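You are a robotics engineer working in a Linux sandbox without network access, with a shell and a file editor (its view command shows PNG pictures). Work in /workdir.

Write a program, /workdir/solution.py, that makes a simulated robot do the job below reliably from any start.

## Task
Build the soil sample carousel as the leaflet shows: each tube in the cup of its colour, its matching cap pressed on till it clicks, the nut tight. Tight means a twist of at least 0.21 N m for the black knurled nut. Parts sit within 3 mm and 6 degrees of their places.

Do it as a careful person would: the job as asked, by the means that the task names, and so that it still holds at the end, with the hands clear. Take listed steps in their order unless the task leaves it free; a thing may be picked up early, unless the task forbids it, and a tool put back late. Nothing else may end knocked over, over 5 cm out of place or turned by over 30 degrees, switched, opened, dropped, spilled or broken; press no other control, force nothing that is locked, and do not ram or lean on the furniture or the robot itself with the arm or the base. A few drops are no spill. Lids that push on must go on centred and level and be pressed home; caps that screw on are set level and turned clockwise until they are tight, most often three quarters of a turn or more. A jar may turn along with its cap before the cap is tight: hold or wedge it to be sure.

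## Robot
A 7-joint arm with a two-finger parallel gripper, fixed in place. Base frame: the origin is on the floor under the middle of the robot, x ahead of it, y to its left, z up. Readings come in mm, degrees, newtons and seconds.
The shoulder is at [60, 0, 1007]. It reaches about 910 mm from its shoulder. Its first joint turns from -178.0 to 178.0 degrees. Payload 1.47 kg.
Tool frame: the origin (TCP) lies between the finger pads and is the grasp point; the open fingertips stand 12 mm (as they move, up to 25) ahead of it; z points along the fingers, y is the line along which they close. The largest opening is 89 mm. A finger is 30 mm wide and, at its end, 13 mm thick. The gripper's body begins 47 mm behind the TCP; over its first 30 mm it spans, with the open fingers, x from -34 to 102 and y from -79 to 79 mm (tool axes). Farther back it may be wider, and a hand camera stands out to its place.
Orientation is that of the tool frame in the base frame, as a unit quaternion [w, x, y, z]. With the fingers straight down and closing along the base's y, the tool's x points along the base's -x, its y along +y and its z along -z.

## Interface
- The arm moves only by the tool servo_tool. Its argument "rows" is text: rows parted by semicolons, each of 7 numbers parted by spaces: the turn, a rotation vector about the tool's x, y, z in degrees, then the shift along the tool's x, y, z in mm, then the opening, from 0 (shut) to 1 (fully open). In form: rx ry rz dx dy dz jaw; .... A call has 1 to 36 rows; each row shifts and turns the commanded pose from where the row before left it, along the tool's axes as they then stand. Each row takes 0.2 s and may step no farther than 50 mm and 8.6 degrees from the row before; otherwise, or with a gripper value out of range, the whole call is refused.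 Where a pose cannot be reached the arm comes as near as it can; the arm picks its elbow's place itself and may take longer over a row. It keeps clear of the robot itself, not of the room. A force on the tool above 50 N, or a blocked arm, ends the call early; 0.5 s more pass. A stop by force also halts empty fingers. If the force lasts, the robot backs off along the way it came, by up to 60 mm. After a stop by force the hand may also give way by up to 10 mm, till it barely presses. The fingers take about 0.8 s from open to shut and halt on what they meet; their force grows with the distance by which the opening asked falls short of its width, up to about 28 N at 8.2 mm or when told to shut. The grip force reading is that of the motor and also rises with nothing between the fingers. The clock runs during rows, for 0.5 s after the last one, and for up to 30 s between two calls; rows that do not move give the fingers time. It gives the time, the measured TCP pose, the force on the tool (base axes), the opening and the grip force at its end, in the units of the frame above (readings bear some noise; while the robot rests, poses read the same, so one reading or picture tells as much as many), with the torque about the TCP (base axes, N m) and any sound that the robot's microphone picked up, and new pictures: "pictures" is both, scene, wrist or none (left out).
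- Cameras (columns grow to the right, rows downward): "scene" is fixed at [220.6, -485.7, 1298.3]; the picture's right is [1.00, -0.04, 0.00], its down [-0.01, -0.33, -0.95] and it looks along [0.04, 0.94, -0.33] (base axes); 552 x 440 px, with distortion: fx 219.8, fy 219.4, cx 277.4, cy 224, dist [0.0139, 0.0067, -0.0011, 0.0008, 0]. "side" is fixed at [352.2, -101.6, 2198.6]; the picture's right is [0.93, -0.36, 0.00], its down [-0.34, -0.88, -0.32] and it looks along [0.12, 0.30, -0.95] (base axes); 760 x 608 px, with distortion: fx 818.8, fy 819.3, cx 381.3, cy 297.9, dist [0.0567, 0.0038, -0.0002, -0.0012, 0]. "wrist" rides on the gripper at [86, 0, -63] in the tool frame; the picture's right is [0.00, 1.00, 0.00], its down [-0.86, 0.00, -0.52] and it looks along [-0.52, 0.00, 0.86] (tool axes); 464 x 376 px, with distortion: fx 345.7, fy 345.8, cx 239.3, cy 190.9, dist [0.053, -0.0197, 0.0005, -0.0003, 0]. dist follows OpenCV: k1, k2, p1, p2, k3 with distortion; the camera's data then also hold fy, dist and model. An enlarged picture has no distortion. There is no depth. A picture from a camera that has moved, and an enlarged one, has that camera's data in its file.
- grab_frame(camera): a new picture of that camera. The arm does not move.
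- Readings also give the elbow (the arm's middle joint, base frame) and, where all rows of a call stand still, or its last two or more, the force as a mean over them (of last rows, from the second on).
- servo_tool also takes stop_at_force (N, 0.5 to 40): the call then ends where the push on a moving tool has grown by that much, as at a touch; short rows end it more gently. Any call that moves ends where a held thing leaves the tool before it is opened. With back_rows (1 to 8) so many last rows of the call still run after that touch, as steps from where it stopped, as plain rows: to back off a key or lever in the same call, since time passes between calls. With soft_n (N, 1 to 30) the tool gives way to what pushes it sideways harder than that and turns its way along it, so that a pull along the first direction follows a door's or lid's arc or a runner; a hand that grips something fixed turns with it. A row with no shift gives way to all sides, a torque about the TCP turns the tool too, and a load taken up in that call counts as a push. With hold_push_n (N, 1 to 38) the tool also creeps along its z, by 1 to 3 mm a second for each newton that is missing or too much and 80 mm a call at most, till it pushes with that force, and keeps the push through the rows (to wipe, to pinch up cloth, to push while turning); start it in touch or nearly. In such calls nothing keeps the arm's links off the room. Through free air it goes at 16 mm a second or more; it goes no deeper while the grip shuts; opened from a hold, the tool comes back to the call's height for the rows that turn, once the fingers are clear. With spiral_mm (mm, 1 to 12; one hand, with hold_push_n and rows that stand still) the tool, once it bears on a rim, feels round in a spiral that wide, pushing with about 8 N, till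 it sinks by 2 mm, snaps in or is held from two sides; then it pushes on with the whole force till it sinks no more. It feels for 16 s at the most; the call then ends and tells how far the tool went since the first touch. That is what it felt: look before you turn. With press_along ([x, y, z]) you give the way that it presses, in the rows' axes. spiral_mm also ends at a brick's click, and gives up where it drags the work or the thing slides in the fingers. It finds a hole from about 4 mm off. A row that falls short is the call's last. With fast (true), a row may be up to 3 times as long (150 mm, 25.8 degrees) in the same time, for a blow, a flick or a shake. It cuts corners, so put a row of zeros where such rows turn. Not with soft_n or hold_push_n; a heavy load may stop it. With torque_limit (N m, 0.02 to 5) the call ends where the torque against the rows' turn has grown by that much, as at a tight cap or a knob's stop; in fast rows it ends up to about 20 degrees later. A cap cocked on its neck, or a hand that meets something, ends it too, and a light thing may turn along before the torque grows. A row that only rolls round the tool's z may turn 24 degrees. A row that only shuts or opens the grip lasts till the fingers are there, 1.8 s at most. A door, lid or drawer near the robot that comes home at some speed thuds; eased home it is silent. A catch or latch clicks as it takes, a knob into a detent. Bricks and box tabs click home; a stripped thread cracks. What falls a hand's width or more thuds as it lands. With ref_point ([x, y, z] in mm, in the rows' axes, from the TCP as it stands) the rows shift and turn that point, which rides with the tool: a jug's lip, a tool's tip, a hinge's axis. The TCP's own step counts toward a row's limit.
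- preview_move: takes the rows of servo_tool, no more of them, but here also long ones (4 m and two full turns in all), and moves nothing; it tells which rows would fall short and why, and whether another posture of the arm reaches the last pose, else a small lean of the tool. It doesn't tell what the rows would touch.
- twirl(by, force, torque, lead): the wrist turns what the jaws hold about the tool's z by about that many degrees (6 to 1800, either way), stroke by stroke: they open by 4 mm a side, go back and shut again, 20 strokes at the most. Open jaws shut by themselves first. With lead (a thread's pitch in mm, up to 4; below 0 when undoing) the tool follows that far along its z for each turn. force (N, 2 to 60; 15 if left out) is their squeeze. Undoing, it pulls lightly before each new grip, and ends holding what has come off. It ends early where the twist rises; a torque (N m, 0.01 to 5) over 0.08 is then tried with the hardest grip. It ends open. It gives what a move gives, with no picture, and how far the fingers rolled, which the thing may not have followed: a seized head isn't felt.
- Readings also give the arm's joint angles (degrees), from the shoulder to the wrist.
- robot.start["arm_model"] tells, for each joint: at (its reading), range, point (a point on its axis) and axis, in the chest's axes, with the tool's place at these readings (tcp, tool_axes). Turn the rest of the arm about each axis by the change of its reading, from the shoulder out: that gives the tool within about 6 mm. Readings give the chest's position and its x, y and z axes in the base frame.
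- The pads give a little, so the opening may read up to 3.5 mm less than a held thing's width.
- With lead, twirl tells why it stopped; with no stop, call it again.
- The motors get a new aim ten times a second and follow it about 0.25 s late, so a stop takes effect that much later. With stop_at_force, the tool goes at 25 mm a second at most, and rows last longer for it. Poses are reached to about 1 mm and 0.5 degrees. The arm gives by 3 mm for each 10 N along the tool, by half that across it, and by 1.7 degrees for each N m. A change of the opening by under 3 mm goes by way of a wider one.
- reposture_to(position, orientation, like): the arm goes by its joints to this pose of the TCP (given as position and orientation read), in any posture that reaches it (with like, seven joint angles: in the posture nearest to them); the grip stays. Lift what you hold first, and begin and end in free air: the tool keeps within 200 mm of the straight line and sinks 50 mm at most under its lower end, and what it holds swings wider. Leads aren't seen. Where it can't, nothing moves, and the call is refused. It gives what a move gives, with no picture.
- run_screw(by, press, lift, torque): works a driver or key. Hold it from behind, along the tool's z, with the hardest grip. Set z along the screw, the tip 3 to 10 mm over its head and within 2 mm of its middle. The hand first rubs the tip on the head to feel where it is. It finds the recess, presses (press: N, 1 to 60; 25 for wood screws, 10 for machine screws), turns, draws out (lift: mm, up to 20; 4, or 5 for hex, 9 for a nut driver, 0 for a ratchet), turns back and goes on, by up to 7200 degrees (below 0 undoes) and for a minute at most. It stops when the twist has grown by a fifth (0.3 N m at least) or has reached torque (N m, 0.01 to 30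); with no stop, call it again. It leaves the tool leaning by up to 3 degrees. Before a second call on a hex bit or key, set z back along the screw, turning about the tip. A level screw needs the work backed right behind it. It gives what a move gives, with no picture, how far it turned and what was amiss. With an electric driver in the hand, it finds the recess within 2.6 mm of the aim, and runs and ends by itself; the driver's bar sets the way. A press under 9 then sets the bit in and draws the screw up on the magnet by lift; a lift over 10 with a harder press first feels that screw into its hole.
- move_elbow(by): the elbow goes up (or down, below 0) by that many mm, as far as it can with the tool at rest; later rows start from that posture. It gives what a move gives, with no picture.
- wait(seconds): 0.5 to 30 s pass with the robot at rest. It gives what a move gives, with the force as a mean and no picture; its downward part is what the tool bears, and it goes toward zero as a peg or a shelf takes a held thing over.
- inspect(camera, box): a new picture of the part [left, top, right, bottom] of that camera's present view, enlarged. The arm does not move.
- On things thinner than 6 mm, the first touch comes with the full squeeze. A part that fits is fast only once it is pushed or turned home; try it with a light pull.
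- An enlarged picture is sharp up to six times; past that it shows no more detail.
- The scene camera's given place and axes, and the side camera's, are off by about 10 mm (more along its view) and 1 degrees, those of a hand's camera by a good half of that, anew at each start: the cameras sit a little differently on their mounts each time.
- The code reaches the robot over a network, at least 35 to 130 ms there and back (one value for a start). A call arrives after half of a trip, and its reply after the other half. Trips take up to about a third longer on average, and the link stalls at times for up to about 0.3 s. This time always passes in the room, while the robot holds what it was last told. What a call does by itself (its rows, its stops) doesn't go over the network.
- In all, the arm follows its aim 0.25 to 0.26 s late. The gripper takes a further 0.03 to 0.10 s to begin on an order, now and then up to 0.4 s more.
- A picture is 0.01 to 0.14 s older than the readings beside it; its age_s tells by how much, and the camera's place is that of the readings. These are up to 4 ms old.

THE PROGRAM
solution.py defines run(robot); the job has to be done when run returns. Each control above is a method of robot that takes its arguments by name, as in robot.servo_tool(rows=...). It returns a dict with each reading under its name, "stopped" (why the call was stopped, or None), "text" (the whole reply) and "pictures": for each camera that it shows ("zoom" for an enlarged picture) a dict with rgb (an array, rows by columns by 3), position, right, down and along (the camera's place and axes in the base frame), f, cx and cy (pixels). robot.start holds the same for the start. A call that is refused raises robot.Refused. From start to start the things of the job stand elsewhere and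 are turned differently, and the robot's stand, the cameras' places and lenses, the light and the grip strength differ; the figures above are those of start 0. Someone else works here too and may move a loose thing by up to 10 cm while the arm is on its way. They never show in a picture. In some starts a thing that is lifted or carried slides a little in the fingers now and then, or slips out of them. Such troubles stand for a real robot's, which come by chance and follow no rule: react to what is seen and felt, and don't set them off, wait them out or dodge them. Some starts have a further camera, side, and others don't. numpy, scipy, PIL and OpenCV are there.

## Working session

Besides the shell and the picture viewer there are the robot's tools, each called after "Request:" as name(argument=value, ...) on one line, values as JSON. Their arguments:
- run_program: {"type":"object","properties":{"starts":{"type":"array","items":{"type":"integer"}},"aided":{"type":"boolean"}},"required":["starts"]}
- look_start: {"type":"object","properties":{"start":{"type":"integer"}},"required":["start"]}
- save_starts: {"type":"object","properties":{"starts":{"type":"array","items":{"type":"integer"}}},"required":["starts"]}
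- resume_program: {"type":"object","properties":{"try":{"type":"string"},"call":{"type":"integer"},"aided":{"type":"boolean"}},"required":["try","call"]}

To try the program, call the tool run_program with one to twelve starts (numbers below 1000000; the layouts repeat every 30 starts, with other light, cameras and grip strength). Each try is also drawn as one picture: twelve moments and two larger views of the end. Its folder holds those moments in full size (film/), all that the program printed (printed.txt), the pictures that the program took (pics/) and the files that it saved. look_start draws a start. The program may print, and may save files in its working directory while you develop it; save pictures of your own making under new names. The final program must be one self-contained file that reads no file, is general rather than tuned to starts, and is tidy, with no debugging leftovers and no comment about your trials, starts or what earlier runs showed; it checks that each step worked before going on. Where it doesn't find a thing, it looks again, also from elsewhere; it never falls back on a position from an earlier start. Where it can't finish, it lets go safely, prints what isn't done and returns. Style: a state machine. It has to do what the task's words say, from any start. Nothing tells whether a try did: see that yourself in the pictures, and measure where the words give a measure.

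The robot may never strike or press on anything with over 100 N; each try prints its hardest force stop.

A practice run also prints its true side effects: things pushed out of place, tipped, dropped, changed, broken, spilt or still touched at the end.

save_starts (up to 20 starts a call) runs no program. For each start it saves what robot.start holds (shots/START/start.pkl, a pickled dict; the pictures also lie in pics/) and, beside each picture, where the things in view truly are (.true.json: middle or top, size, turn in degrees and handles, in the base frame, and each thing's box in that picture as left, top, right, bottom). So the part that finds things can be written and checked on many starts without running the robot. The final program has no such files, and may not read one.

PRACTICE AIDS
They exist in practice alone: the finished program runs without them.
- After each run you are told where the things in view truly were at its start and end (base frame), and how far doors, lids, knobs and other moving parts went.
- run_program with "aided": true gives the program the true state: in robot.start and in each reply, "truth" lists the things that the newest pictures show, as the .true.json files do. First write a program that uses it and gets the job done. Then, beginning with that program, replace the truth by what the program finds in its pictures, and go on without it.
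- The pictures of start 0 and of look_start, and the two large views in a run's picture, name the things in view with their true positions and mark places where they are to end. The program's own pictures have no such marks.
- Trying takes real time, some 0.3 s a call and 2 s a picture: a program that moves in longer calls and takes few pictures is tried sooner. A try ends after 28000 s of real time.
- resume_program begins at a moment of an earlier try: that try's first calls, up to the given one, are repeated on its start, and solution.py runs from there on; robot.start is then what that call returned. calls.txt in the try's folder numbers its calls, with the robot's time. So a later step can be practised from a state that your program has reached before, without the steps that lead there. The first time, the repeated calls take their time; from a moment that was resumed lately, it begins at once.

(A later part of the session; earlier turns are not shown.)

Request:
run_program(starts=[200,201,202,203,204,205,206,207,208,209,210,211], aided=false)

```text
start 200: the program ran to its end; ended at 1466 s after 943 calls; force stops 0; side effects: none; picture: runs/033_start200/film.png
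truly, at the start (base frame, mm): brass collar middle [298.0, 355.0, 744.0], turned -62.0 degrees; white cup plate middle [286.0, 643.0, 762.0], turned 102.0 degrees; grey guide plate middle [697.0, 279.0, 761.0], turned -48.0 degrees; orange star keeper middle [566.0, 113.0, 750.0], turned 171.0 degrees; red sample tube middle [37.0, 622.0, 777.0], turned -72.0 degrees; yellow sample tube middle [470.0, 516.0, 777.0], turned -166.0 degrees; green sample tube middle [300.0, 440.0, 777.0], turned -156.0 degrees; blue sample tube middle [384.0, 381.0, 783.0], turned -73.0 degrees; purple sample tube middle [236.0, 339.0, 777.0], turned -52.0 degrees; red tube cap middle [199.0, 522.0, 747.0], turned -155.0 degrees; yellow tube cap middle [328.0, 300.0, 747.0], turned 36.0 degrees; green tube cap middle [360.0, 251.0, 747.0], turned -109.0 degrees; blue tube cap middle [438.0, 604.0, 747.0], turned -45.0 degrees; purple tube cap middle [516.0, 300.0, 747.0], turned 99.0 degrees; black knurled nut middle [429.0, 185.0, 750.0], turned 122.0 degrees
truly, at the end (base frame, mm): brass collar middle [431.0, 404.0, 796.0], turned -55.0 degrees; white cup plate middle [432.0, 403.0, 823.0], turned -45.0 degrees; grey guide plate middle [432.0, 403.0, 866.0], turned -45.0 degrees; orange star keeper middle [428.0, 400.0, 897.0], turned -45.0 degrees; red sample tube middle [399.0, 371.0, 842.0], turned -82.0 degrees; yellow sample tube middle [453.0, 362.0, 842.0], turned -167.0 degrees; green sample tube middle [477.0, 410.0, 842.0], turned 174.0 degrees; blue sample tube middle [439.0, 448.0, 842.0], turned 128.0 degrees; purple sample tube middle [391.0, 424.0, 842.0], turned -61.0 degrees; red tube cap middle [399.0, 371.0, 879.0], turned 105.0 degrees; yellow tube cap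 middle [453.0, 362.0, 879.0], turned -84.0 degrees; green tube cap middle [477.0, 410.0, 879.0], turned 121.0 degrees; blue tube cap middle [439.0, 448.0, 879.0], turned -114.0 degrees; purple tube cap middle [391.0, 424.0, 879.0], turned -50.0 degrees; black knurled nut middle [431.0, 403.0, 917.0], turned 82.0 degrees; carousel leaflet middle [703.0, 566.0, 873.0], turned -38.0 degrees
grasp: the fingers did not close on the blue cap
carry: the yellow tube slipped out of the fingers
carry: the yellow tube slipped out of the fingers
grasp: the yellow tube slipped out of the fingers
grasp: the yellow tube slipped out of the fingers
set_down: the yellow tube slipped out of the fingers
carry: the blue tube slipped out of the fingers
the yellow cap has clicked
the green cap has clicked
the blue cap has clicked
the purple cap has clicked
the red cap has clicked
the nut bears a twist of 0.31 N m
The carousel is built.

start 201: the program ran to its end; ended at 1373 s after 834 calls; force stops 0; side effects: none; picture: runs/033_start201/film.png
truly, at the start (base frame, mm): brass collar middle [646.0, 171.0, 744.0], turned 127.0 degrees; white cup plate middle [347.0, 379.0, 762.0], turned -44.0 degrees; grey guide plate middle [747.0, 94.0, 761.0], turned 114.0 degrees; orange star keeper middle [662.0, -63.0, 750.0], turned 81.0 degrees; red sample tube middle [86.0, 482.0, 777.0], turned -174.0 degrees; yellow sample tube middle [486.0, 410.0, 777.0], turned -55.0 degrees; green sample tube middle [435.0, 315.0, 777.0], turned 56.0 degrees; blue sample tube middle [213.0, 435.0, 777.0], turned 43.0 degrees; purple sample tube middle [477.0, 298.0, 783.0], turned -48.0 degrees; red tube cap middle [378.0, 226.0, 747.0], turned 2.0 degrees; yellow tube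 cap middle [685.0, 226.0, 747.0], turned 24.0 degrees; green tube cap middle [400.0, 141.0, 747.0], turned 42.0 degrees; blue tube cap middle [295.0, 200.0, 747.0], turned -40.0 degrees; purple tube cap middle [472.0, 152.0, 747.0], turned -154.0 degrees; black knurled nut middle [597.0, 36.0, 750.0], turned -5.0 degrees
truly, at the end (base frame, mm): brass collar middle [502.0, 262.0, 796.0], turned 138.0 degrees; white cup plate middle [502.0, 262.0, 823.0], turned -44.0 degrees; grey guide plate middle [502.0, 262.0, 866.0], turned -44.0 degrees; orange star keeper middle [499.0, 259.0, 897.0], turned -45.0 degrees; red sample tube middle [471.0, 230.0, 842.0], turned -86.0 degrees; yellow sample tube middle [523.0, 221.0, 842.0], turned -35.0 degrees; green sample tube middle [548.0, 269.0, 842.0], turned -72.0 degrees; blue sample tube middle [509.0, 307.0, 842.0], turned -5.0 degrees; purple sample tube middle [461.0, 281.0, 842.0], turned 100.0 degrees; red tube cap middle [471.0, 230.0, 879.0], turned -113.0 degrees; yellow tube cap middle [523.0, 221.0, 879.0], turned 25.0 degrees; green tube cap middle [548.0, 269.0, 879.0], turned -126.0 degrees; blue tube cap middle [509.0, 307.0, 879.0], turned -77.0 degrees; purple tube cap middle [461.0, 281.0, 879.0], turned -42.0 degrees; black knurled nut middle [502.0, 262.0, 917.0], turned 1.0 degrees; carousel leaflet middle [753.0, 371.0, 873.0], turned -45.0 degrees
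carry: the cup plate slipped out of the fingers
carry: the yellow cap slipped out of the fingers
carry: the yellow cap slipped out of the fingers
the yellow cap has clicked
the green cap has clicked
the blue cap has clicked
the purple cap has clicked
carry: the red cap slipped out of the fingers
the red cap has clicked
the nut bears a twist of 0.39 N m
The carousel is built.

start 202: the program ran to its end; ended at 1023 s after 602 calls; force stops 0; side effects: none; picture: runs/033_start202/film.png
truly, at the start (base frame, mm): brass collar middle [270.0, 300.0, 744.0], turned 93.0 degrees; white cup plate middle [243.0, 612.0, 762.0], turned -6.0 degrees; grey guide plate middle [493.0, 223.0, 761.0], turned 43.0 degrees; orange star keeper middle [650.0, 60.0, 750.0], turned 22.0 degrees; red sample tube middle [278.0, 403.0, 777.0], turned 120.0 degrees; yellow sample tube middle [57.0, 632.0, 777.0], turned 22.0 degrees; green sample tube middle [48.0, 461.0, 777.0], turned -76.0 degrees; blue sample tube middle [367.0, 469.0, 777.0], turned -123.0 degrees; purple sample tube middle [332.0, 499.0, 777.0], turned 36.0 degrees; red tube cap middle [158.0, 515.0, 747.0], turned -127.0 degrees; yellow tube cap middle [643.0, 219.0, 747.0], turned -167.0 degrees; green tube cap middle [373.0, 174.0, 747.0], turned 53.0 degrees; blue tube cap middle [233.0, 445.0, 747.0], turned 122.0 degrees; purple tube cap middle [481.0, 53.0, 747.0], turned 5.0 degrees; black knurled nut middle [445.0, 488.0, 750.0], turned 87.0 degrees
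truly, at the end (base frame, mm): brass collar middle [396.0, 368.0, 796.0], turned 66.0 degrees; white cup plate middle [396.0, 368.0, 823.0], turned -45.0 degrees; grey guide plate middle [396.0, 368.0, 866.0], turned -45.0 degrees; orange star keeper middle [393.0, 364.0, 897.0], turned -45.0 degrees; red sample tube middle [363.0, 335.0, 842.0], turned 114.0 degrees; yellow sample tube middle [417.0, 327.0, 842.0], turned 2.0 degrees; green sample tube middle [441.0, 375.0, 842.0], turned -106.0 degrees; blue sample tube middle [403.0, 413.0, 842.0], turned -163.0 degrees; purple sample tube middle [355.0, 389.0, 842.0], turned 56.0 degrees; red tube cap middle [363.0, 335.0, 879.0], turned 63.0 degrees; yellow tube cap middle [417.0, 327.0, 879.0], turned -126.0 degrees; green tube cap middle [441.0, 375.0, 879.0], turned -117.0 degrees; blue tube cap middle [403.0, 413.0, 879.0], turned 42.0 degrees; purple tube cap middle [355.0, 389.0, 879.0], turned -56.0 degrees; black knurled nut middle [396.0, 368.0, 917.0], turned 52.0 degrees; carousel leaflet middle [655.0, 527.0, 873.0], turned -48.0 degrees
the yellow cap has clicked
the green cap has clicked
the blue cap has clicked
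the purple cap has clicked
the red cap has clicked
the nut bears a twist of 0.37 N m
The carousel is built.

start 203: the program ran to its end; ended at 1132 s after 676 calls; force stops 0; side effects: none; picture: runs/033_start203/film.png
truly, at the start (base frame, mm): brass collar middle [395.0, 308.0, 744.0], turned 76.0 degrees; white cup plate middle [414.0, 442.0, 762.0], turned -45.0 degrees; grey guide plate middle [720.0, 232.0, 761.0], turned -86.0 degrees; orange star keeper middle [813.0, -24.0, 750.0], turned -150.0 degrees; red sample tube middle [552.0, 495.0, 777.0], turned -43.0 degrees; yellow sample tube middle [612.0, 396.0, 777.0], turned 82.0 degrees; green sample tube middle [148.0, 616.0, 777.0], turned 38.0 degrees; blue sample tube middle [489.0, 185.0, 777.0], turned -73.0 degrees; purple sample tube middle [499.0, 264.0, 783.0], turned 94.0 degrees; red tube cap middle [429.0, 233.0, 747.0], turned 28.0 degrees; yellow tube cap middle [657.0, 36.0, 747.0], turned 110.0 degrees; green tube cap middle [713.0, 12.0, 747.0], turned -122.0 degrees; blue tube cap middle [310.0, 508.0, 747.0], turned -113.0 degrees; purple tube cap middle [554.0, 148.0, 747.0], turned 178.0 degrees; black knurled nut middle [494.0, 107.0, 750.0], turned 57.0 degrees
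truly, at the end (base frame, mm): brass collar middle [537.0, 297.0, 796.0], turned 40.0 degrees; white cup plate middle [537.0, 297.0, 823.0], turned -45.0 degrees; grey guide plate middle [538.0, 297.0, 866.0], turned -45.0 degrees; orange star keeper middle [534.0, 293.0, 897.0], turned -46.0 degrees; red sample tube middle [504.0, 265.0, 842.0], turned -123.0 degrees; yellow sample tube middle [558.0, 256.0, 842.0], turned -17.0 degrees; green sample tube middle [582.0, 304.0, 842.0], turned 10.0 degrees; blue sample tube middle [545.0, 343.0, 842.0], turned 119.0 degrees; purple sample tube middle [496.0, 318.0, 842.0], turned 175.0 degrees; red tube cap middle [504.0, 265.0, 879.0], turned 90.0 degrees; yellow tube cap middle [558.0, 256.0, 879.0], turned 108.0 degrees; green tube cap middle [582.0, 304.0, 879.0], turned 8.0 degrees; blue tube cap middle [545.0, 343.0, 879.0], turned -172.0 degrees; purple tube cap middle [496.0, 318.0, 879.0], turned 97.0 degrees; black knurled nut middle [537.0, 297.0, 917.0], turned 61.0 degrees; carousel leaflet middle [747.0, 504.0, 873.0], turned -46.0 degrees
grasp: the fingers did not close on the red cap
the yellow cap has clicked
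the green cap has clicked
the blue cap has clicked
the purple cap has clicked
the red cap has clicked
the nut bears a twist of 0.27 N m
The carousel is built.

start 204: the program ran to its end; ended at 1130 s after 672 calls; force stops 0; side effects: none; picture: runs/033_start204/film.png
truly, at the start (base frame, mm): brass collar middle [506.0, 162.0, 744.0], turned -127.0 degrees; white cup plate middle [297.0, 594.0, 762.0], turned -4.0 degrees; grey guide plate middle [548.0, 298.0, 761.0], turned -21.0 degrees; orange star keeper middle [712.0, 205.0, 750.0], turned -177.0 degrees; red sample tube middle [261.0, 329.0, 777.0], turned 49.0 degrees; yellow sample tube middle [489.0, 498.0, 753.0], turned 130.0 degrees; green sample tube middle [42.0, 529.0, 777.0], turned -35.0 degrees; blue sample tube middle [164.0, 676.0, 777.0], turned -176.0 degrees; purple sample tube middle [121.0, 616.0, 777.0], turned -6.0 degrees; red tube cap middle [326.0, 292.0, 747.0], turned 139.0 degrees; yellow tube cap middle [436.0, 194.0, 747.0], turned 74.0 degrees; green tube cap middle [396.0, 251.0, 747.0], turned -108.0 degrees; blue tube cap middle [305.0, 369.0, 747.0], turned 81.0 degrees; purple tube cap middle [633.0, 103.0, 747.0], turned -77.0 degrees; black knurled nut middle [561.0, 497.0, 750.0], turned -146.0 degrees
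truly, at the end (base frame, mm): brass collar middle [396.0, 439.0, 796.0], turned -114.0 degrees; white cup plate middle [396.0, 438.0, 823.0], turned -45.0 degrees; grey guide plate middle [396.0, 438.0, 866.0], turned -45.0 degrees; orange star keeper middle [393.0, 435.0, 897.0], turned -44.0 degrees; red sample tube middle [364.0, 406.0, 842.0], turned 48.0 degrees; yellow sample tube middle [417.0, 398.0, 842.0], turned -54.0 degrees; green sample tube middle [441.0, 445.0, 842.0], turned 154.0 degrees; blue sample tube middle [404.0, 484.0, 842.0], turned 135.0 degrees; purple sample tube middle [355.0, 460.0, 842.0], turned -36.0 degrees; red tube cap middle [364.0, 406.0, 879.0], turned 138.0 degrees; yellow tube cap middle [417.0, 398.0, 879.0], turned -27.0 degrees; green tube cap middle [441.0, 445.0, 879.0], turned 11.0 degrees; blue tube cap middle [404.0, 484.0, 879.0], turned 152.0 degrees; purple tube cap middle [355.0, 460.0, 879.0], turned -157.0 degrees; black knurled nut middle [396.0, 438.0, 917.0], turned -147.0 degrees; carousel leaflet middle [621.0, 652.0, 873.0], turned -47.0 degrees
the guide plate is no longer where it was
the yellow cap has clicked
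the green cap has clicked
the blue cap has clicked
the purple cap has clicked
the red cap has clicked
the nut bears a twist of 0.27 N m
The carousel is built.

start 205: the program ran to its end; ended at 1092 s after 646 calls; force stops 0; side effects: none; picture: runs/033_start205/film.png
truly, at the start (base frame, mm): brass collar middle [551.0, 50.0, 744.0], turned -100.0 degrees; white cup plate middle [446.0, 541.0, 762.0], turned -121.0 degrees; grey guide plate middle [664.0, 280.0, 761.0], turned -23.0 degrees; orange star keeper middle [771.0, 112.0, 750.0], turned 19.0 degrees; red sample tube middle [172.0, 604.0, 777.0], turned 21.0 degrees; yellow sample tube middle [581.0, 454.0, 777.0], turned 118.0 degrees; green sample tube middle [293.0, 554.0, 777.0], turned -65.0 degrees; blue sample tube middle [602.0, 399.0, 777.0], turned 135.0 degrees; purple sample tube middle [354.0, 452.0, 777.0], turned 55.0 degrees; red tube cap middle [404.0, 405.0, 747.0], turned 138.0 degrees; yellow tube cap middle [362.0, 288.0, 747.0], turned 52.0 degrees; green tube cap middle [655.0, 40.0, 747.0], turned 138.0 degrees; blue tube cap middle [410.0, 251.0, 747.0], turned 177.0 degrees; purple tube cap middle [531.0, 118.0, 747.0], turned -85.0 degrees; black knurled nut middle [474.0, 195.0, 750.0], turned -160.0 degrees
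truly, at the end (base frame, mm): brass collar middle [502.0, 332.0, 796.0], turned -39.0 degrees; white cup plate middle [502.0, 332.0, 823.0], turned -45.0 degrees; grey guide plate middle [502.0, 332.0, 866.0], turned -46.0 degrees; orange star keeper middle [499.0, 329.0, 897.0], turned -45.0 degrees; red sample tube middle [470.0, 300.0, 842.0], turned -59.0 degrees; yellow sample tube middle [523.0, 291.0, 842.0], turned 167.0 degrees; green sample tube middle [548.0, 339.0, 842.0], turned 125.0 degrees; blue sample tube middle [510.0, 377.0, 842.0], turned 146.0 degrees; purple sample tube middle [461.0, 353.0, 842.0], turned 25.0 degrees; red tube cap middle [470.0, 300.0, 879.0], turned 108.0 degrees; yellow tube cap middle [523.0, 291.0, 879.0], turned -28.0 degrees; green tube cap middle [548.0, 339.0, 879.0], turned -53.0 degrees; blue tube cap middle [510.0, 377.0, 879.0], turned -74.0 degrees; purple tube cap middle [461.0, 353.0, 879.0], turned -156.0 degrees; black knurled nut middle [502.0, 332.0, 917.0], turned -170.0 degrees; carousel leaflet middle [773.0, 502.0, 873.0], turned -44.0 degrees
the yellow cap has clicked
the green cap has clicked
the blue cap has clicked
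the purple cap has clicked
the red cap has clicked
the nut bears a twist of 0.33 N m
The carousel is built.

start 206: the program ran to its end; ended at 1206 s after 700 calls; force stops 0; side effects: none; picture: runs/033_start206/film.png
truly, at the start (base frame, mm): brass collar middle [494.0, 485.0, 744.0], turned -45.0 degrees; white cup plate middle [356.0, 575.0, 762.0], turned -48.0 degrees; grey guide plate middle [622.0, 269.0, 761.0], turned -45.0 degrees; orange star keeper middle [701.0, 93.0, 750.0], turned 34.0 degrees; red sample tube middle [69.0, 550.0, 777.0], turned 113.0 degrees; yellow sample tube middle [149.0, 412.0, 777.0], turned 137.0 degrees; green sample tube middle [416.0, 463.0, 777.0], turned 15.0 degrees; blue sample tube middle [267.0, 508.0, 777.0], turned -161.0 degrees; purple sample tube middle [227.0, 592.0, 777.0], turned -105.0 degrees; red tube cap middle [391.0, 229.0, 747.0], turned 42.0 degrees; yellow tube cap middle [434.0, 271.0, 747.0], turned -109.0 degrees; green tube cap middle [597.0, 413.0, 747.0], turned 89.0 degrees; blue tube cap middle [366.0, 434.0, 747.0], turned 149.0 degrees; purple tube cap middle [569.0, 135.0, 747.0], turned -168.0 degrees; black knurled nut middle [484.0, 231.0, 750.0], turned 93.0 degrees
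truly, at the end (base frame, mm): brass collar middle [467.0, 368.0, 796.0], turned -58.0 degrees; white cup plate middle [467.0, 368.0, 823.0], turned -46.0 degrees; grey guide plate middle [467.0, 368.0, 866.0], turned -47.0 degrees; orange star keeper middle [463.0, 364.0, 897.0], turned -45.0 degrees; red sample tube middle [433.0, 337.0, 842.0], turned 104.0 degrees; yellow sample tube middle [486.0, 326.0, 842.0], turned 115.0 degrees; green sample tube middle [512.0, 373.0, 842.0], turned 14.0 degrees; blue sample tube middle [475.0, 413.0, 842.0], turned 98.0 degrees; purple sample tube middle [426.0, 390.0, 842.0], turned -137.0 degrees; red tube cap middle [433.0, 337.0, 879.0], turned -117.0 degrees; yellow tube cap middle [486.0, 326.0, 879.0], turned -71.0 degrees; green tube cap middle [512.0, 373.0, 879.0], turned 117.0 degrees; blue tube cap middle [475.0, 413.0, 879.0], turned 161.0 degrees; purple tube cap middle [426.0, 390.0, 879.0], turned 109.0 degrees; black knurled nut middle [467.0, 368.0, 917.0], turned 56.0 degrees; carousel leaflet middle [726.0, 518.0, 873.0], turned -50.0 degrees
the yellow cap has clicked
the green cap has clicked
the blue cap has clicked
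the purple cap has clicked
grasp: the fingers did not close on the red cap
the red cap has clicked
the nut bears a twist of 0.38 N m
The carousel is built.

start 207: the program ran to its end; ended at 1298 s after 814 calls; force stops 0; side effects: none; picture: runs/033_start207/film.png
truly, at the start (base frame, mm): brass collar middle [369.0, 229.0, 744.0], turned 105.0 degrees; white cup plate middle [306.0, 582.0, 762.0], turned 134.0 degrees; grey guide plate middle [609.0, 261.0, 761.0], turned 59.0 degrees; orange star keeper middle [752.0, 69.0, 750.0], turned 39.0 degrees; red sample tube middle [346.0, 240.0, 753.0], turned -32.0 degrees; yellow sample tube middle [290.0, 421.0, 777.0], turned 166.0 degrees; green sample tube middle [321.0, 369.0, 777.0], turned -64.0 degrees; blue sample tube middle [350.0, 480.0, 777.0], turned 135.0 degrees; purple sample tube middle [163.0, 629.0, 777.0], turned -154.0 degrees; red tube cap middle [240.0, 462.0, 747.0], turned 143.0 degrees; yellow tube cap middle [297.0, 248.0, 747.0], turned 80.0 degrees; green tube cap middle [578.0, 115.0, 747.0], turned 47.0 degrees; blue tube cap middle [188.0, 491.0, 747.0], turned 121.0 degrees; purple tube cap middle [515.0, 416.0, 747.0], turned -67.0 degrees; black knurled nut middle [410.0, 163.0, 750.0], turned -39.0 degrees
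truly, at the end (base frame, mm): brass collar middle [432.0, 332.0, 796.0], turned 158.0 degrees; white cup plate middle [432.0, 333.0, 823.0], turned -45.0 degrees; grey guide plate middle [432.0, 333.0, 866.0], turned -45.0 degrees; orange star keeper middle [428.0, 329.0, 897.0], turned -45.0 degrees; red sample tube middle [399.0, 300.0, 842.0], turned -93.0 degrees; yellow sample tube middle [452.0, 291.0, 842.0], turned -176.0 degrees; green sample tube middle [477.0, 339.0, 842.0], turned 145.0 degrees; blue sample tube middle [440.0, 378.0, 842.0], turned 36.0 degrees; purple sample tube middle [390.0, 354.0, 842.0], turned 176.0 degrees; red tube cap middle [399.0, 300.0, 879.0], turned -19.0 degrees; yellow tube cap middle [452.0, 291.0, 879.0], turned -21.0 degrees; green tube cap middle [477.0, 339.0, 879.0], turned -174.0 degrees; blue tube cap middle [440.0, 378.0, 879.0], turned 104.0 degrees; purple tube cap middle [390.0, 354.0, 879.0], turned -75.0 degrees; black knurled nut middle [431.0, 332.0, 917.0], turned -90.0 degrees; carousel leaflet middle [592.0, 580.0, 873.0], turned -40.0 degrees
the collar is no longer where it was
the yellow cap has clicked
the green cap has clicked
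the blue cap has clicked
the purple cap has clicked
carry: the red cap slipped out of the fingers
carry: the red cap slipped out of the fingers
the red cap has clicked
the nut bears a twist of 0.32 N m
The carousel is built.

start 208: the program ran to its end; ended at 1459 s after 940 calls; force stops 0; side effects: none; picture: runs/033_start208/film.png
truly, at the start (base frame, mm): brass collar middle [505.0, -49.0, 744.0], turned -128.0 degrees; white cup plate middle [666.0, 234.0, 762.0], turned 32.0 degrees; grey guide plate middle [650.0, -190.0, 761.0], turned 79.0 degrees; orange star keeper middle [640.0, -416.0, 750.0], turned -71.0 degrees; red sample tube middle [520.0, -85.0, 753.0], turned -88.0 degrees; yellow sample tube middle [538.0, 55.0, 777.0], turned 21.0 degrees; green sample tube middle [708.0, 369.0, 777.0], turned 7.0 degrees; blue sample tube middle [643.0, 33.0, 783.0], turned 64.0 degrees; purple sample tube middle [524.0, 398.0, 777.0], turned 150.0 degrees; red tube cap middle [472.0, -109.0, 747.0], turned -18.0 degrees; yellow tube cap middle [523.0, -275.0, 747.0], turned 122.0 degrees; green tube cap middle [768.0, -220.0, 747.0], turned -137.0 degrees; blue tube cap middle [770.0, -1.0, 747.0], turned -98.0 degrees; purple tube cap middle [444.0, 127.0, 747.0], turned -10.0 degrees; black knurled nut middle [508.0, -363.0, 750.0], turned -79.0 degrees
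truly, at the end (base frame, mm): brass collar middle [640.0, -19.0, 796.0], turned -107.0 degrees; white cup plate middle [640.0, -20.0, 823.0], turned -90.0 degrees; grey guide plate middle [640.0, -20.0, 866.0], turned -90.0 degrees; orange star keeper middle [636.0, -20.0, 897.0], turned -90.0 degrees; red sample tube middle [594.0, -19.0, 842.0], turned -166.0 degrees; yellow sample tube middle [626.0, -63.0, 842.0], turned -30.0 degrees; green sample tube middle [677.0, -47.0, 842.0], turned -42.0 degrees; blue sample tube middle [678.0, 7.0, 842.0], turned -77.0 degrees; purple sample tube middle [626.0, 24.0, 842.0], turned 119.0 degrees; red tube cap middle [594.0, -19.0, 879.0], turned -178.0 degrees; yellow tube cap middle [626.0, -63.0, 879.0], turned 172.0 degrees; green tube cap middle [677.0, -47.0, 879.0], turned -120.0 degrees; blue tube cap middle [678.0, 7.0, 879.0], turned -68.0 degrees; purple tube cap middle [626.0, 24.0, 879.0], turned 20.0 degrees; black knurled nut middle [640.0, -20.0, 917.0], turned -42.0 degrees; carousel leaflet middle [932.0, -58.0, 873.0], turned -82.0 degrees
grasp: the red tube slipped out of the fingers
carry: the collar slipped out of the fingers
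carry: the yellow tube slipped out of the fingers
set_down: the green tube slipped out of the fingers
the yellow cap has clicked
the green cap has clicked
the blue cap has clicked
the purple cap has clicked
the red cap has clicked
carry: the nut slipped out of the fingers
the nut bears a twist of 0.41 N m
The carousel is built.

start 209: the program ran to its end; ended at 1158 s after 667 calls; force stops 0; side effects: none; picture: runs/033_start209/film.png
truly, at the start (base frame, mm): brass collar middle [390.0, 200.0, 744.0], turned -50.0 degrees; white cup plate middle [321.0, 569.0, 762.0], turned -167.0 degrees; grey guide plate middle [563.0, 336.0, 761.0], turned -82.0 degrees; orange star keeper middle [789.0, 275.0, 750.0], turned -26.0 degrees; red sample tube middle [189.0, 604.0, 777.0], turned -133.0 degrees; yellow sample tube middle [214.0, 489.0, 777.0], turned -8.0 degrees; green sample tube middle [102.0, 622.0, 777.0], turned -126.0 degrees; blue sample tube middle [182.0, 408.0, 777.0], turned 140.0 degrees; purple sample tube middle [346.0, 334.0, 753.0], turned -48.0 degrees; red tube cap middle [503.0, 203.0, 747.0], turned 138.0 degrees; yellow tube cap middle [613.0, 167.0, 747.0], turned -90.0 degrees; green tube cap middle [354.0, 273.0, 747.0], turned -94.0 degrees; blue tube cap middle [280.0, 307.0, 747.0], turned 166.0 degrees; purple tube cap middle [537.0, 100.0, 747.0], turned -109.0 degrees; black knurled nut middle [664.0, 134.0, 750.0], turned 117.0 degrees
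truly, at the end (base frame, mm): brass collar middle [431.0, 403.0, 796.0], turned -47.0 degrees; white cup plate middle [432.0, 403.0, 823.0], turned -45.0 degrees; grey guide plate middle [432.0, 403.0, 866.0], turned -45.0 degrees; orange star keeper middle [428.0, 400.0, 897.0], turned -45.0 degrees; red sample tube middle [400.0, 371.0, 842.0], turned -143.0 degrees; yellow sample tube middle [452.0, 363.0, 842.0], turned 112.0 degrees; green sample tube middle [477.0, 410.0, 842.0], turned -157.0 degrees; blue sample tube middle [439.0, 448.0, 842.0], turned 40.0 degrees; purple sample tube middle [390.0, 424.0, 842.0], turned 156.0 degrees; red tube cap middle [400.0, 371.0, 879.0], turned -13.0 degrees; yellow tube cap middle [452.0, 363.0, 879.0], turned -90.0 degrees; green tube cap middle [477.0, 410.0, 879.0], turned 135.0 degrees; blue tube cap middle [439.0, 448.0, 879.0], turned 76.0 degrees; purple tube cap middle [390.0, 424.0, 879.0], turned -179.0 degrees; black knurled nut middle [431.0, 403.0, 917.0], turned 134.0 degrees; carousel leaflet middle [629.0, 632.0, 873.0], turned -38.0 degrees
the yellow cap has clicked
the green cap has clicked
the blue cap has clicked
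the purple cap has clicked
the red cap has clicked
the nut bears a twist of 0.32 N m
The carousel is built.

start 210: the program ran to its end; ended at 1419 s after 884 calls; force stops 0; side effects: none; picture: runs/033_start210/film.png
truly, at the start (base frame, mm): brass collar middle [499.0, 246.0, 744.0], turned -73.0 degrees; white cup plate middle [386.0, 595.0, 762.0], turned -112.0 degrees; grey guide plate middle [694.0, 337.0, 761.0], turned -124.0 degrees; orange star keeper middle [853.0, 243.0, 750.0], turned -142.0 degrees; red sample tube middle [403.0, 271.0, 777.0], turned -142.0 degrees; yellow sample tube middle [520.0, 358.0, 783.0], turned 5.0 degrees; green sample tube middle [248.0, 646.0, 777.0], turned -167.0 degrees; blue sample tube middle [213.0, 610.0, 777.0], turned -71.0 degrees; purple sample tube middle [385.0, 344.0, 777.0], turned 92.0 degrees; red tube cap middle [545.0, 559.0, 747.0], turned -15.0 degrees; yellow tube cap middle [646.0, 467.0, 747.0], turned -116.0 degrees; green tube cap middle [708.0, 33.0, 747.0], turned -120.0 degrees; blue tube cap middle [615.0, 235.0, 747.0], turned 176.0 degrees; purple tube cap middle [563.0, 299.0, 747.0], turned -3.0 degrees; black knurled nut middle [555.0, 139.0, 750.0], turned 157.0 degrees
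truly, at the end (base frame, mm): brass collar middle [502.0, 403.0, 796.0], turned -60.0 degrees; white cup plate middle [502.0, 403.0, 823.0], turned -45.0 degrees; grey guide plate middle [502.0, 403.0, 866.0], turned -45.0 degrees; orange star keeper middle [499.0, 400.0, 897.0], turned -45.0 degrees; red sample tube middle [469.0, 371.0, 842.0], turned -152.0 degrees; yellow sample tube middle [523.0, 362.0, 842.0], turned 32.0 degrees; green sample tube middle [548.0, 410.0, 842.0], turned 2.0 degrees; blue sample tube middle [509.0, 448.0, 842.0], turned -171.0 degrees; purple sample tube middle [462.0, 424.0, 842.0], turned 64.0 degrees; red tube cap middle [469.0, 371.0, 879.0], turned 155.0 degrees; yellow tube cap middle [523.0, 362.0, 879.0], turned 134.0 degrees; green tube cap middle [548.0, 410.0, 879.0], turned 10.0 degrees; blue tube cap middle [509.0, 448.0, 879.0], turned -173.0 degrees; purple tube cap middle [462.0, 424.0, 879.0], turned -85.0 degrees; black knurled nut middle [502.0, 403.0, 917.0], turned -91.0 degrees; carousel leaflet middle [771.0, 589.0, 873.0], turned -38.0 degrees
the yellow cap has clicked
the green cap has clicked
the blue cap has clicked
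the purple cap has clicked
the red cap has clicked
carry: the star slipped out of the fingers
carry: the star slipped out of the fingers
carry: the nut slipped out of the fingers
approach: the nut is not where it was
the nut bears a twist of 0.30 N m
The carousel is built.

start 211: the program ran to its end; ended at 1097 s after 644 calls; force stops 0; side effects: none; picture: runs/033_start211/film.png
truly, at the start (base frame, mm): brass collar middle [442.0, 269.0, 744.0], turned 173.0 degrees; white cup plate middle [229.0, 636.0, 762.0], turned -80.0 degrees; grey guide plate middle [583.0, 295.0, 761.0], turned 134.0 degrees; orange star keeper middle [607.0, 47.0, 750.0], turned 19.0 degrees; red sample tube middle [216.0, 457.0, 777.0], turned 53.0 degrees; yellow sample tube middle [477.0, 415.0, 777.0], turned -152.0 degrees; green sample tube middle [238.0, 388.0, 777.0], turned -179.0 degrees; blue sample tube middle [324.0, 279.0, 777.0], turned -9.0 degrees; purple sample tube middle [316.0, 475.0, 777.0], turned 52.0 degrees; red tube cap middle [391.0, 234.0, 747.0], turned -94.0 degrees; yellow tube cap middle [449.0, 160.0, 747.0], turned -8.0 degrees; green tube cap middle [519.0, 117.0, 747.0], turned -100.0 degrees; blue tube cap middle [381.0, 521.0, 747.0], turned -158.0 degrees; purple tube cap middle [240.0, 295.0, 747.0], turned -88.0 degrees; black knurled nut middle [662.0, 144.0, 750.0], turned 111.0 degrees
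truly, at the end (base frame, mm): brass collar middle [396.0, 368.0, 796.0], turned 174.0 degrees; white cup plate middle [396.0, 368.0, 823.0], turned -45.0 degrees; grey guide plate middle [396.0, 368.0, 866.0], turned -45.0 degrees; orange star keeper middle [393.0, 365.0, 897.0], turned -45.0 degrees; red sample tube middle [364.0, 336.0, 842.0], turned 36.0 degrees; yellow sample tube middle [417.0, 328.0, 842.0], turned 119.0 degrees; green sample tube middle [441.0, 375.0, 842.0], turned 142.0 degrees; blue sample tube middle [403.0, 413.0, 842.0], turned 32.0 degrees; purple sample tube middle [356.0, 388.0, 842.0], turned 103.0 degrees; red tube cap middle [364.0, 336.0, 879.0], turned 6.0 degrees; yellow tube cap middle [417.0, 328.0, 879.0], turned 62.0 degrees; green tube cap middle [441.0, 375.0, 879.0], turned 70.0 degrees; blue tube cap middle [403.0, 413.0, 879.0], turned -178.0 degrees; purple tube cap middle [356.0, 388.0, 879.0], turned 163.0 degrees; black knurled nut middle [396.0, 368.0, 917.0], turned 124.0 degrees; carousel leaflet middle [632.0, 595.0, 873.0], turned -55.0 degrees
grasp: the collar slipped out of the fingers
grasp: the fingers did not close on the cup plate
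the yellow cap has clicked
the green cap has clicked
the blue cap has clicked
the purple cap has clicked
the red cap has clicked
the nut bears a twist of 0.34 N m
The carousel is built.
```

View /workdir/runs/033_start200/film.png

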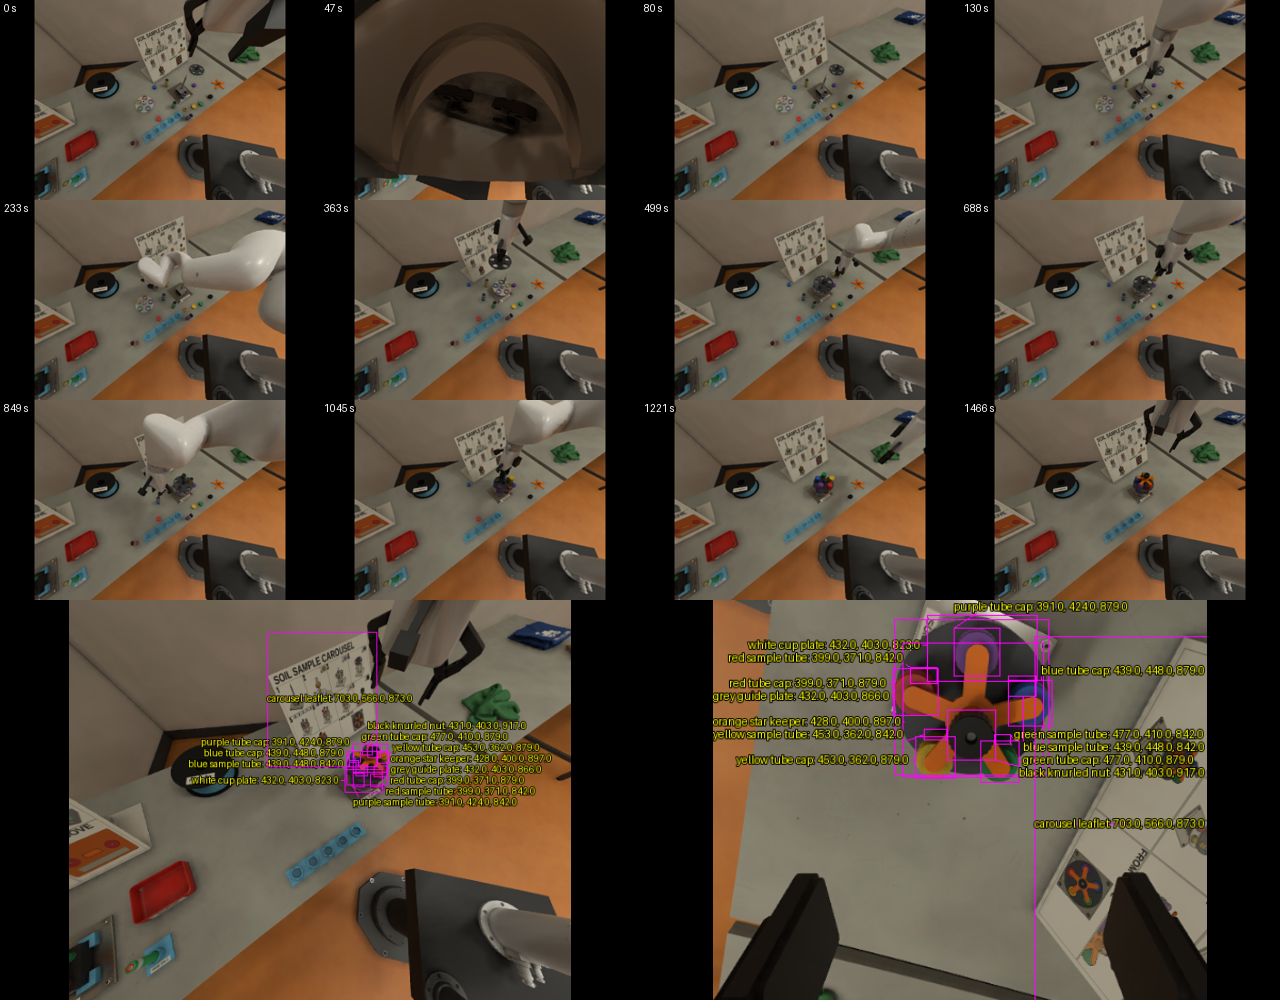

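View /workdir/runs/033_start208/film.png

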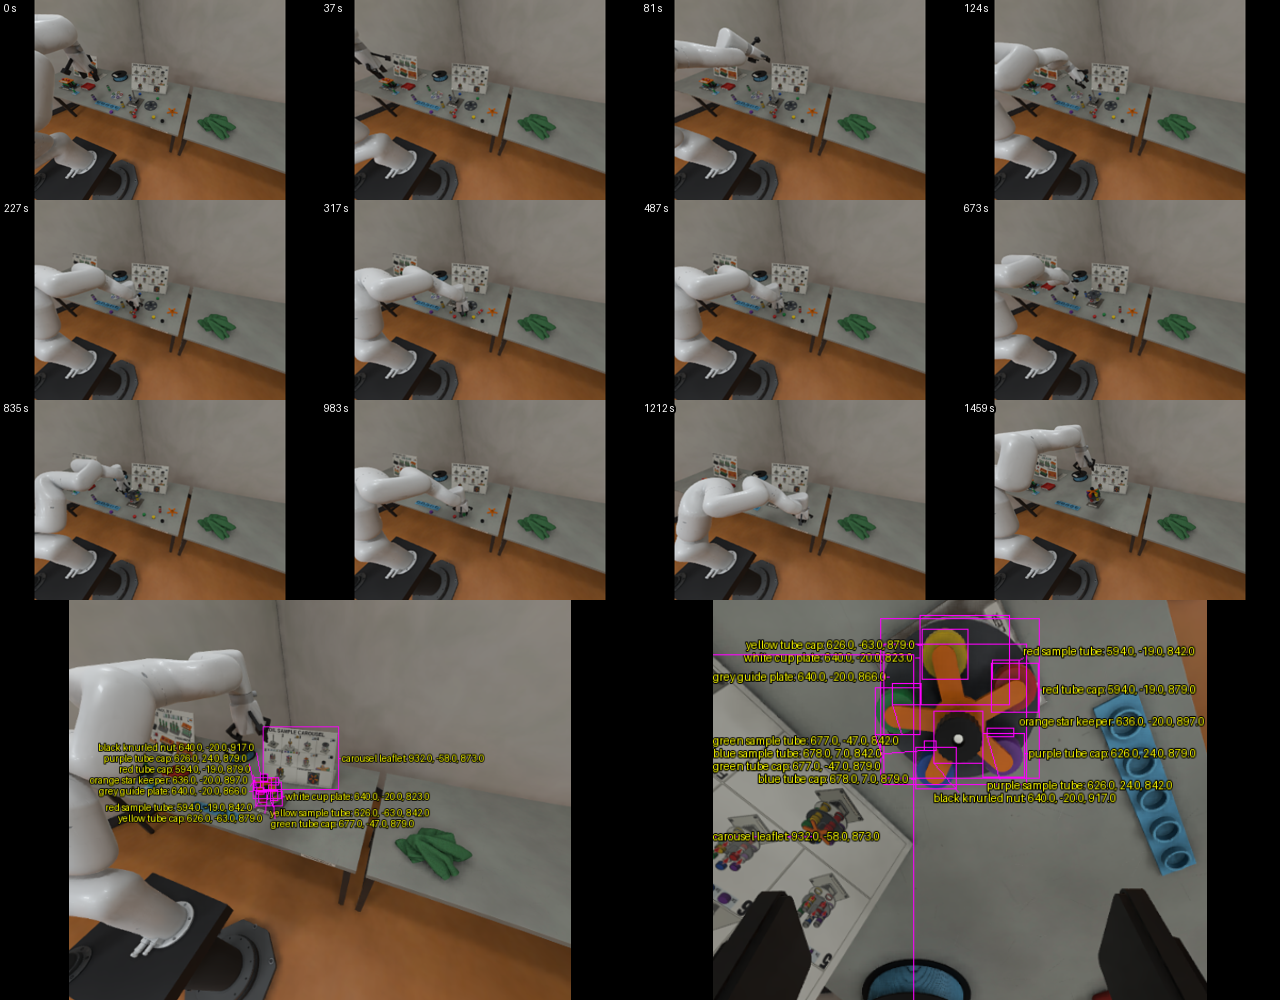

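```bash
cd /workdir; ls runs/033_start200 runs/033_start200/film; du -sh runs; df -h . | tail -1
```

```text
runs/033_start200:
calls.txt
film
film.png
pics
printed.txt
solution.py

runs/033_start200/film:
00_0s.png
01_47s.png
02_80s.png
03_130s.png
04_233s.png
05_363s.png
06_499s.png
07_688s.png
08_849s.png
09_1045s.png
10_1221s.png
11_1466s.png
6.0G	runs
/dev/vda        252G  7.9G   74G  10% /
```

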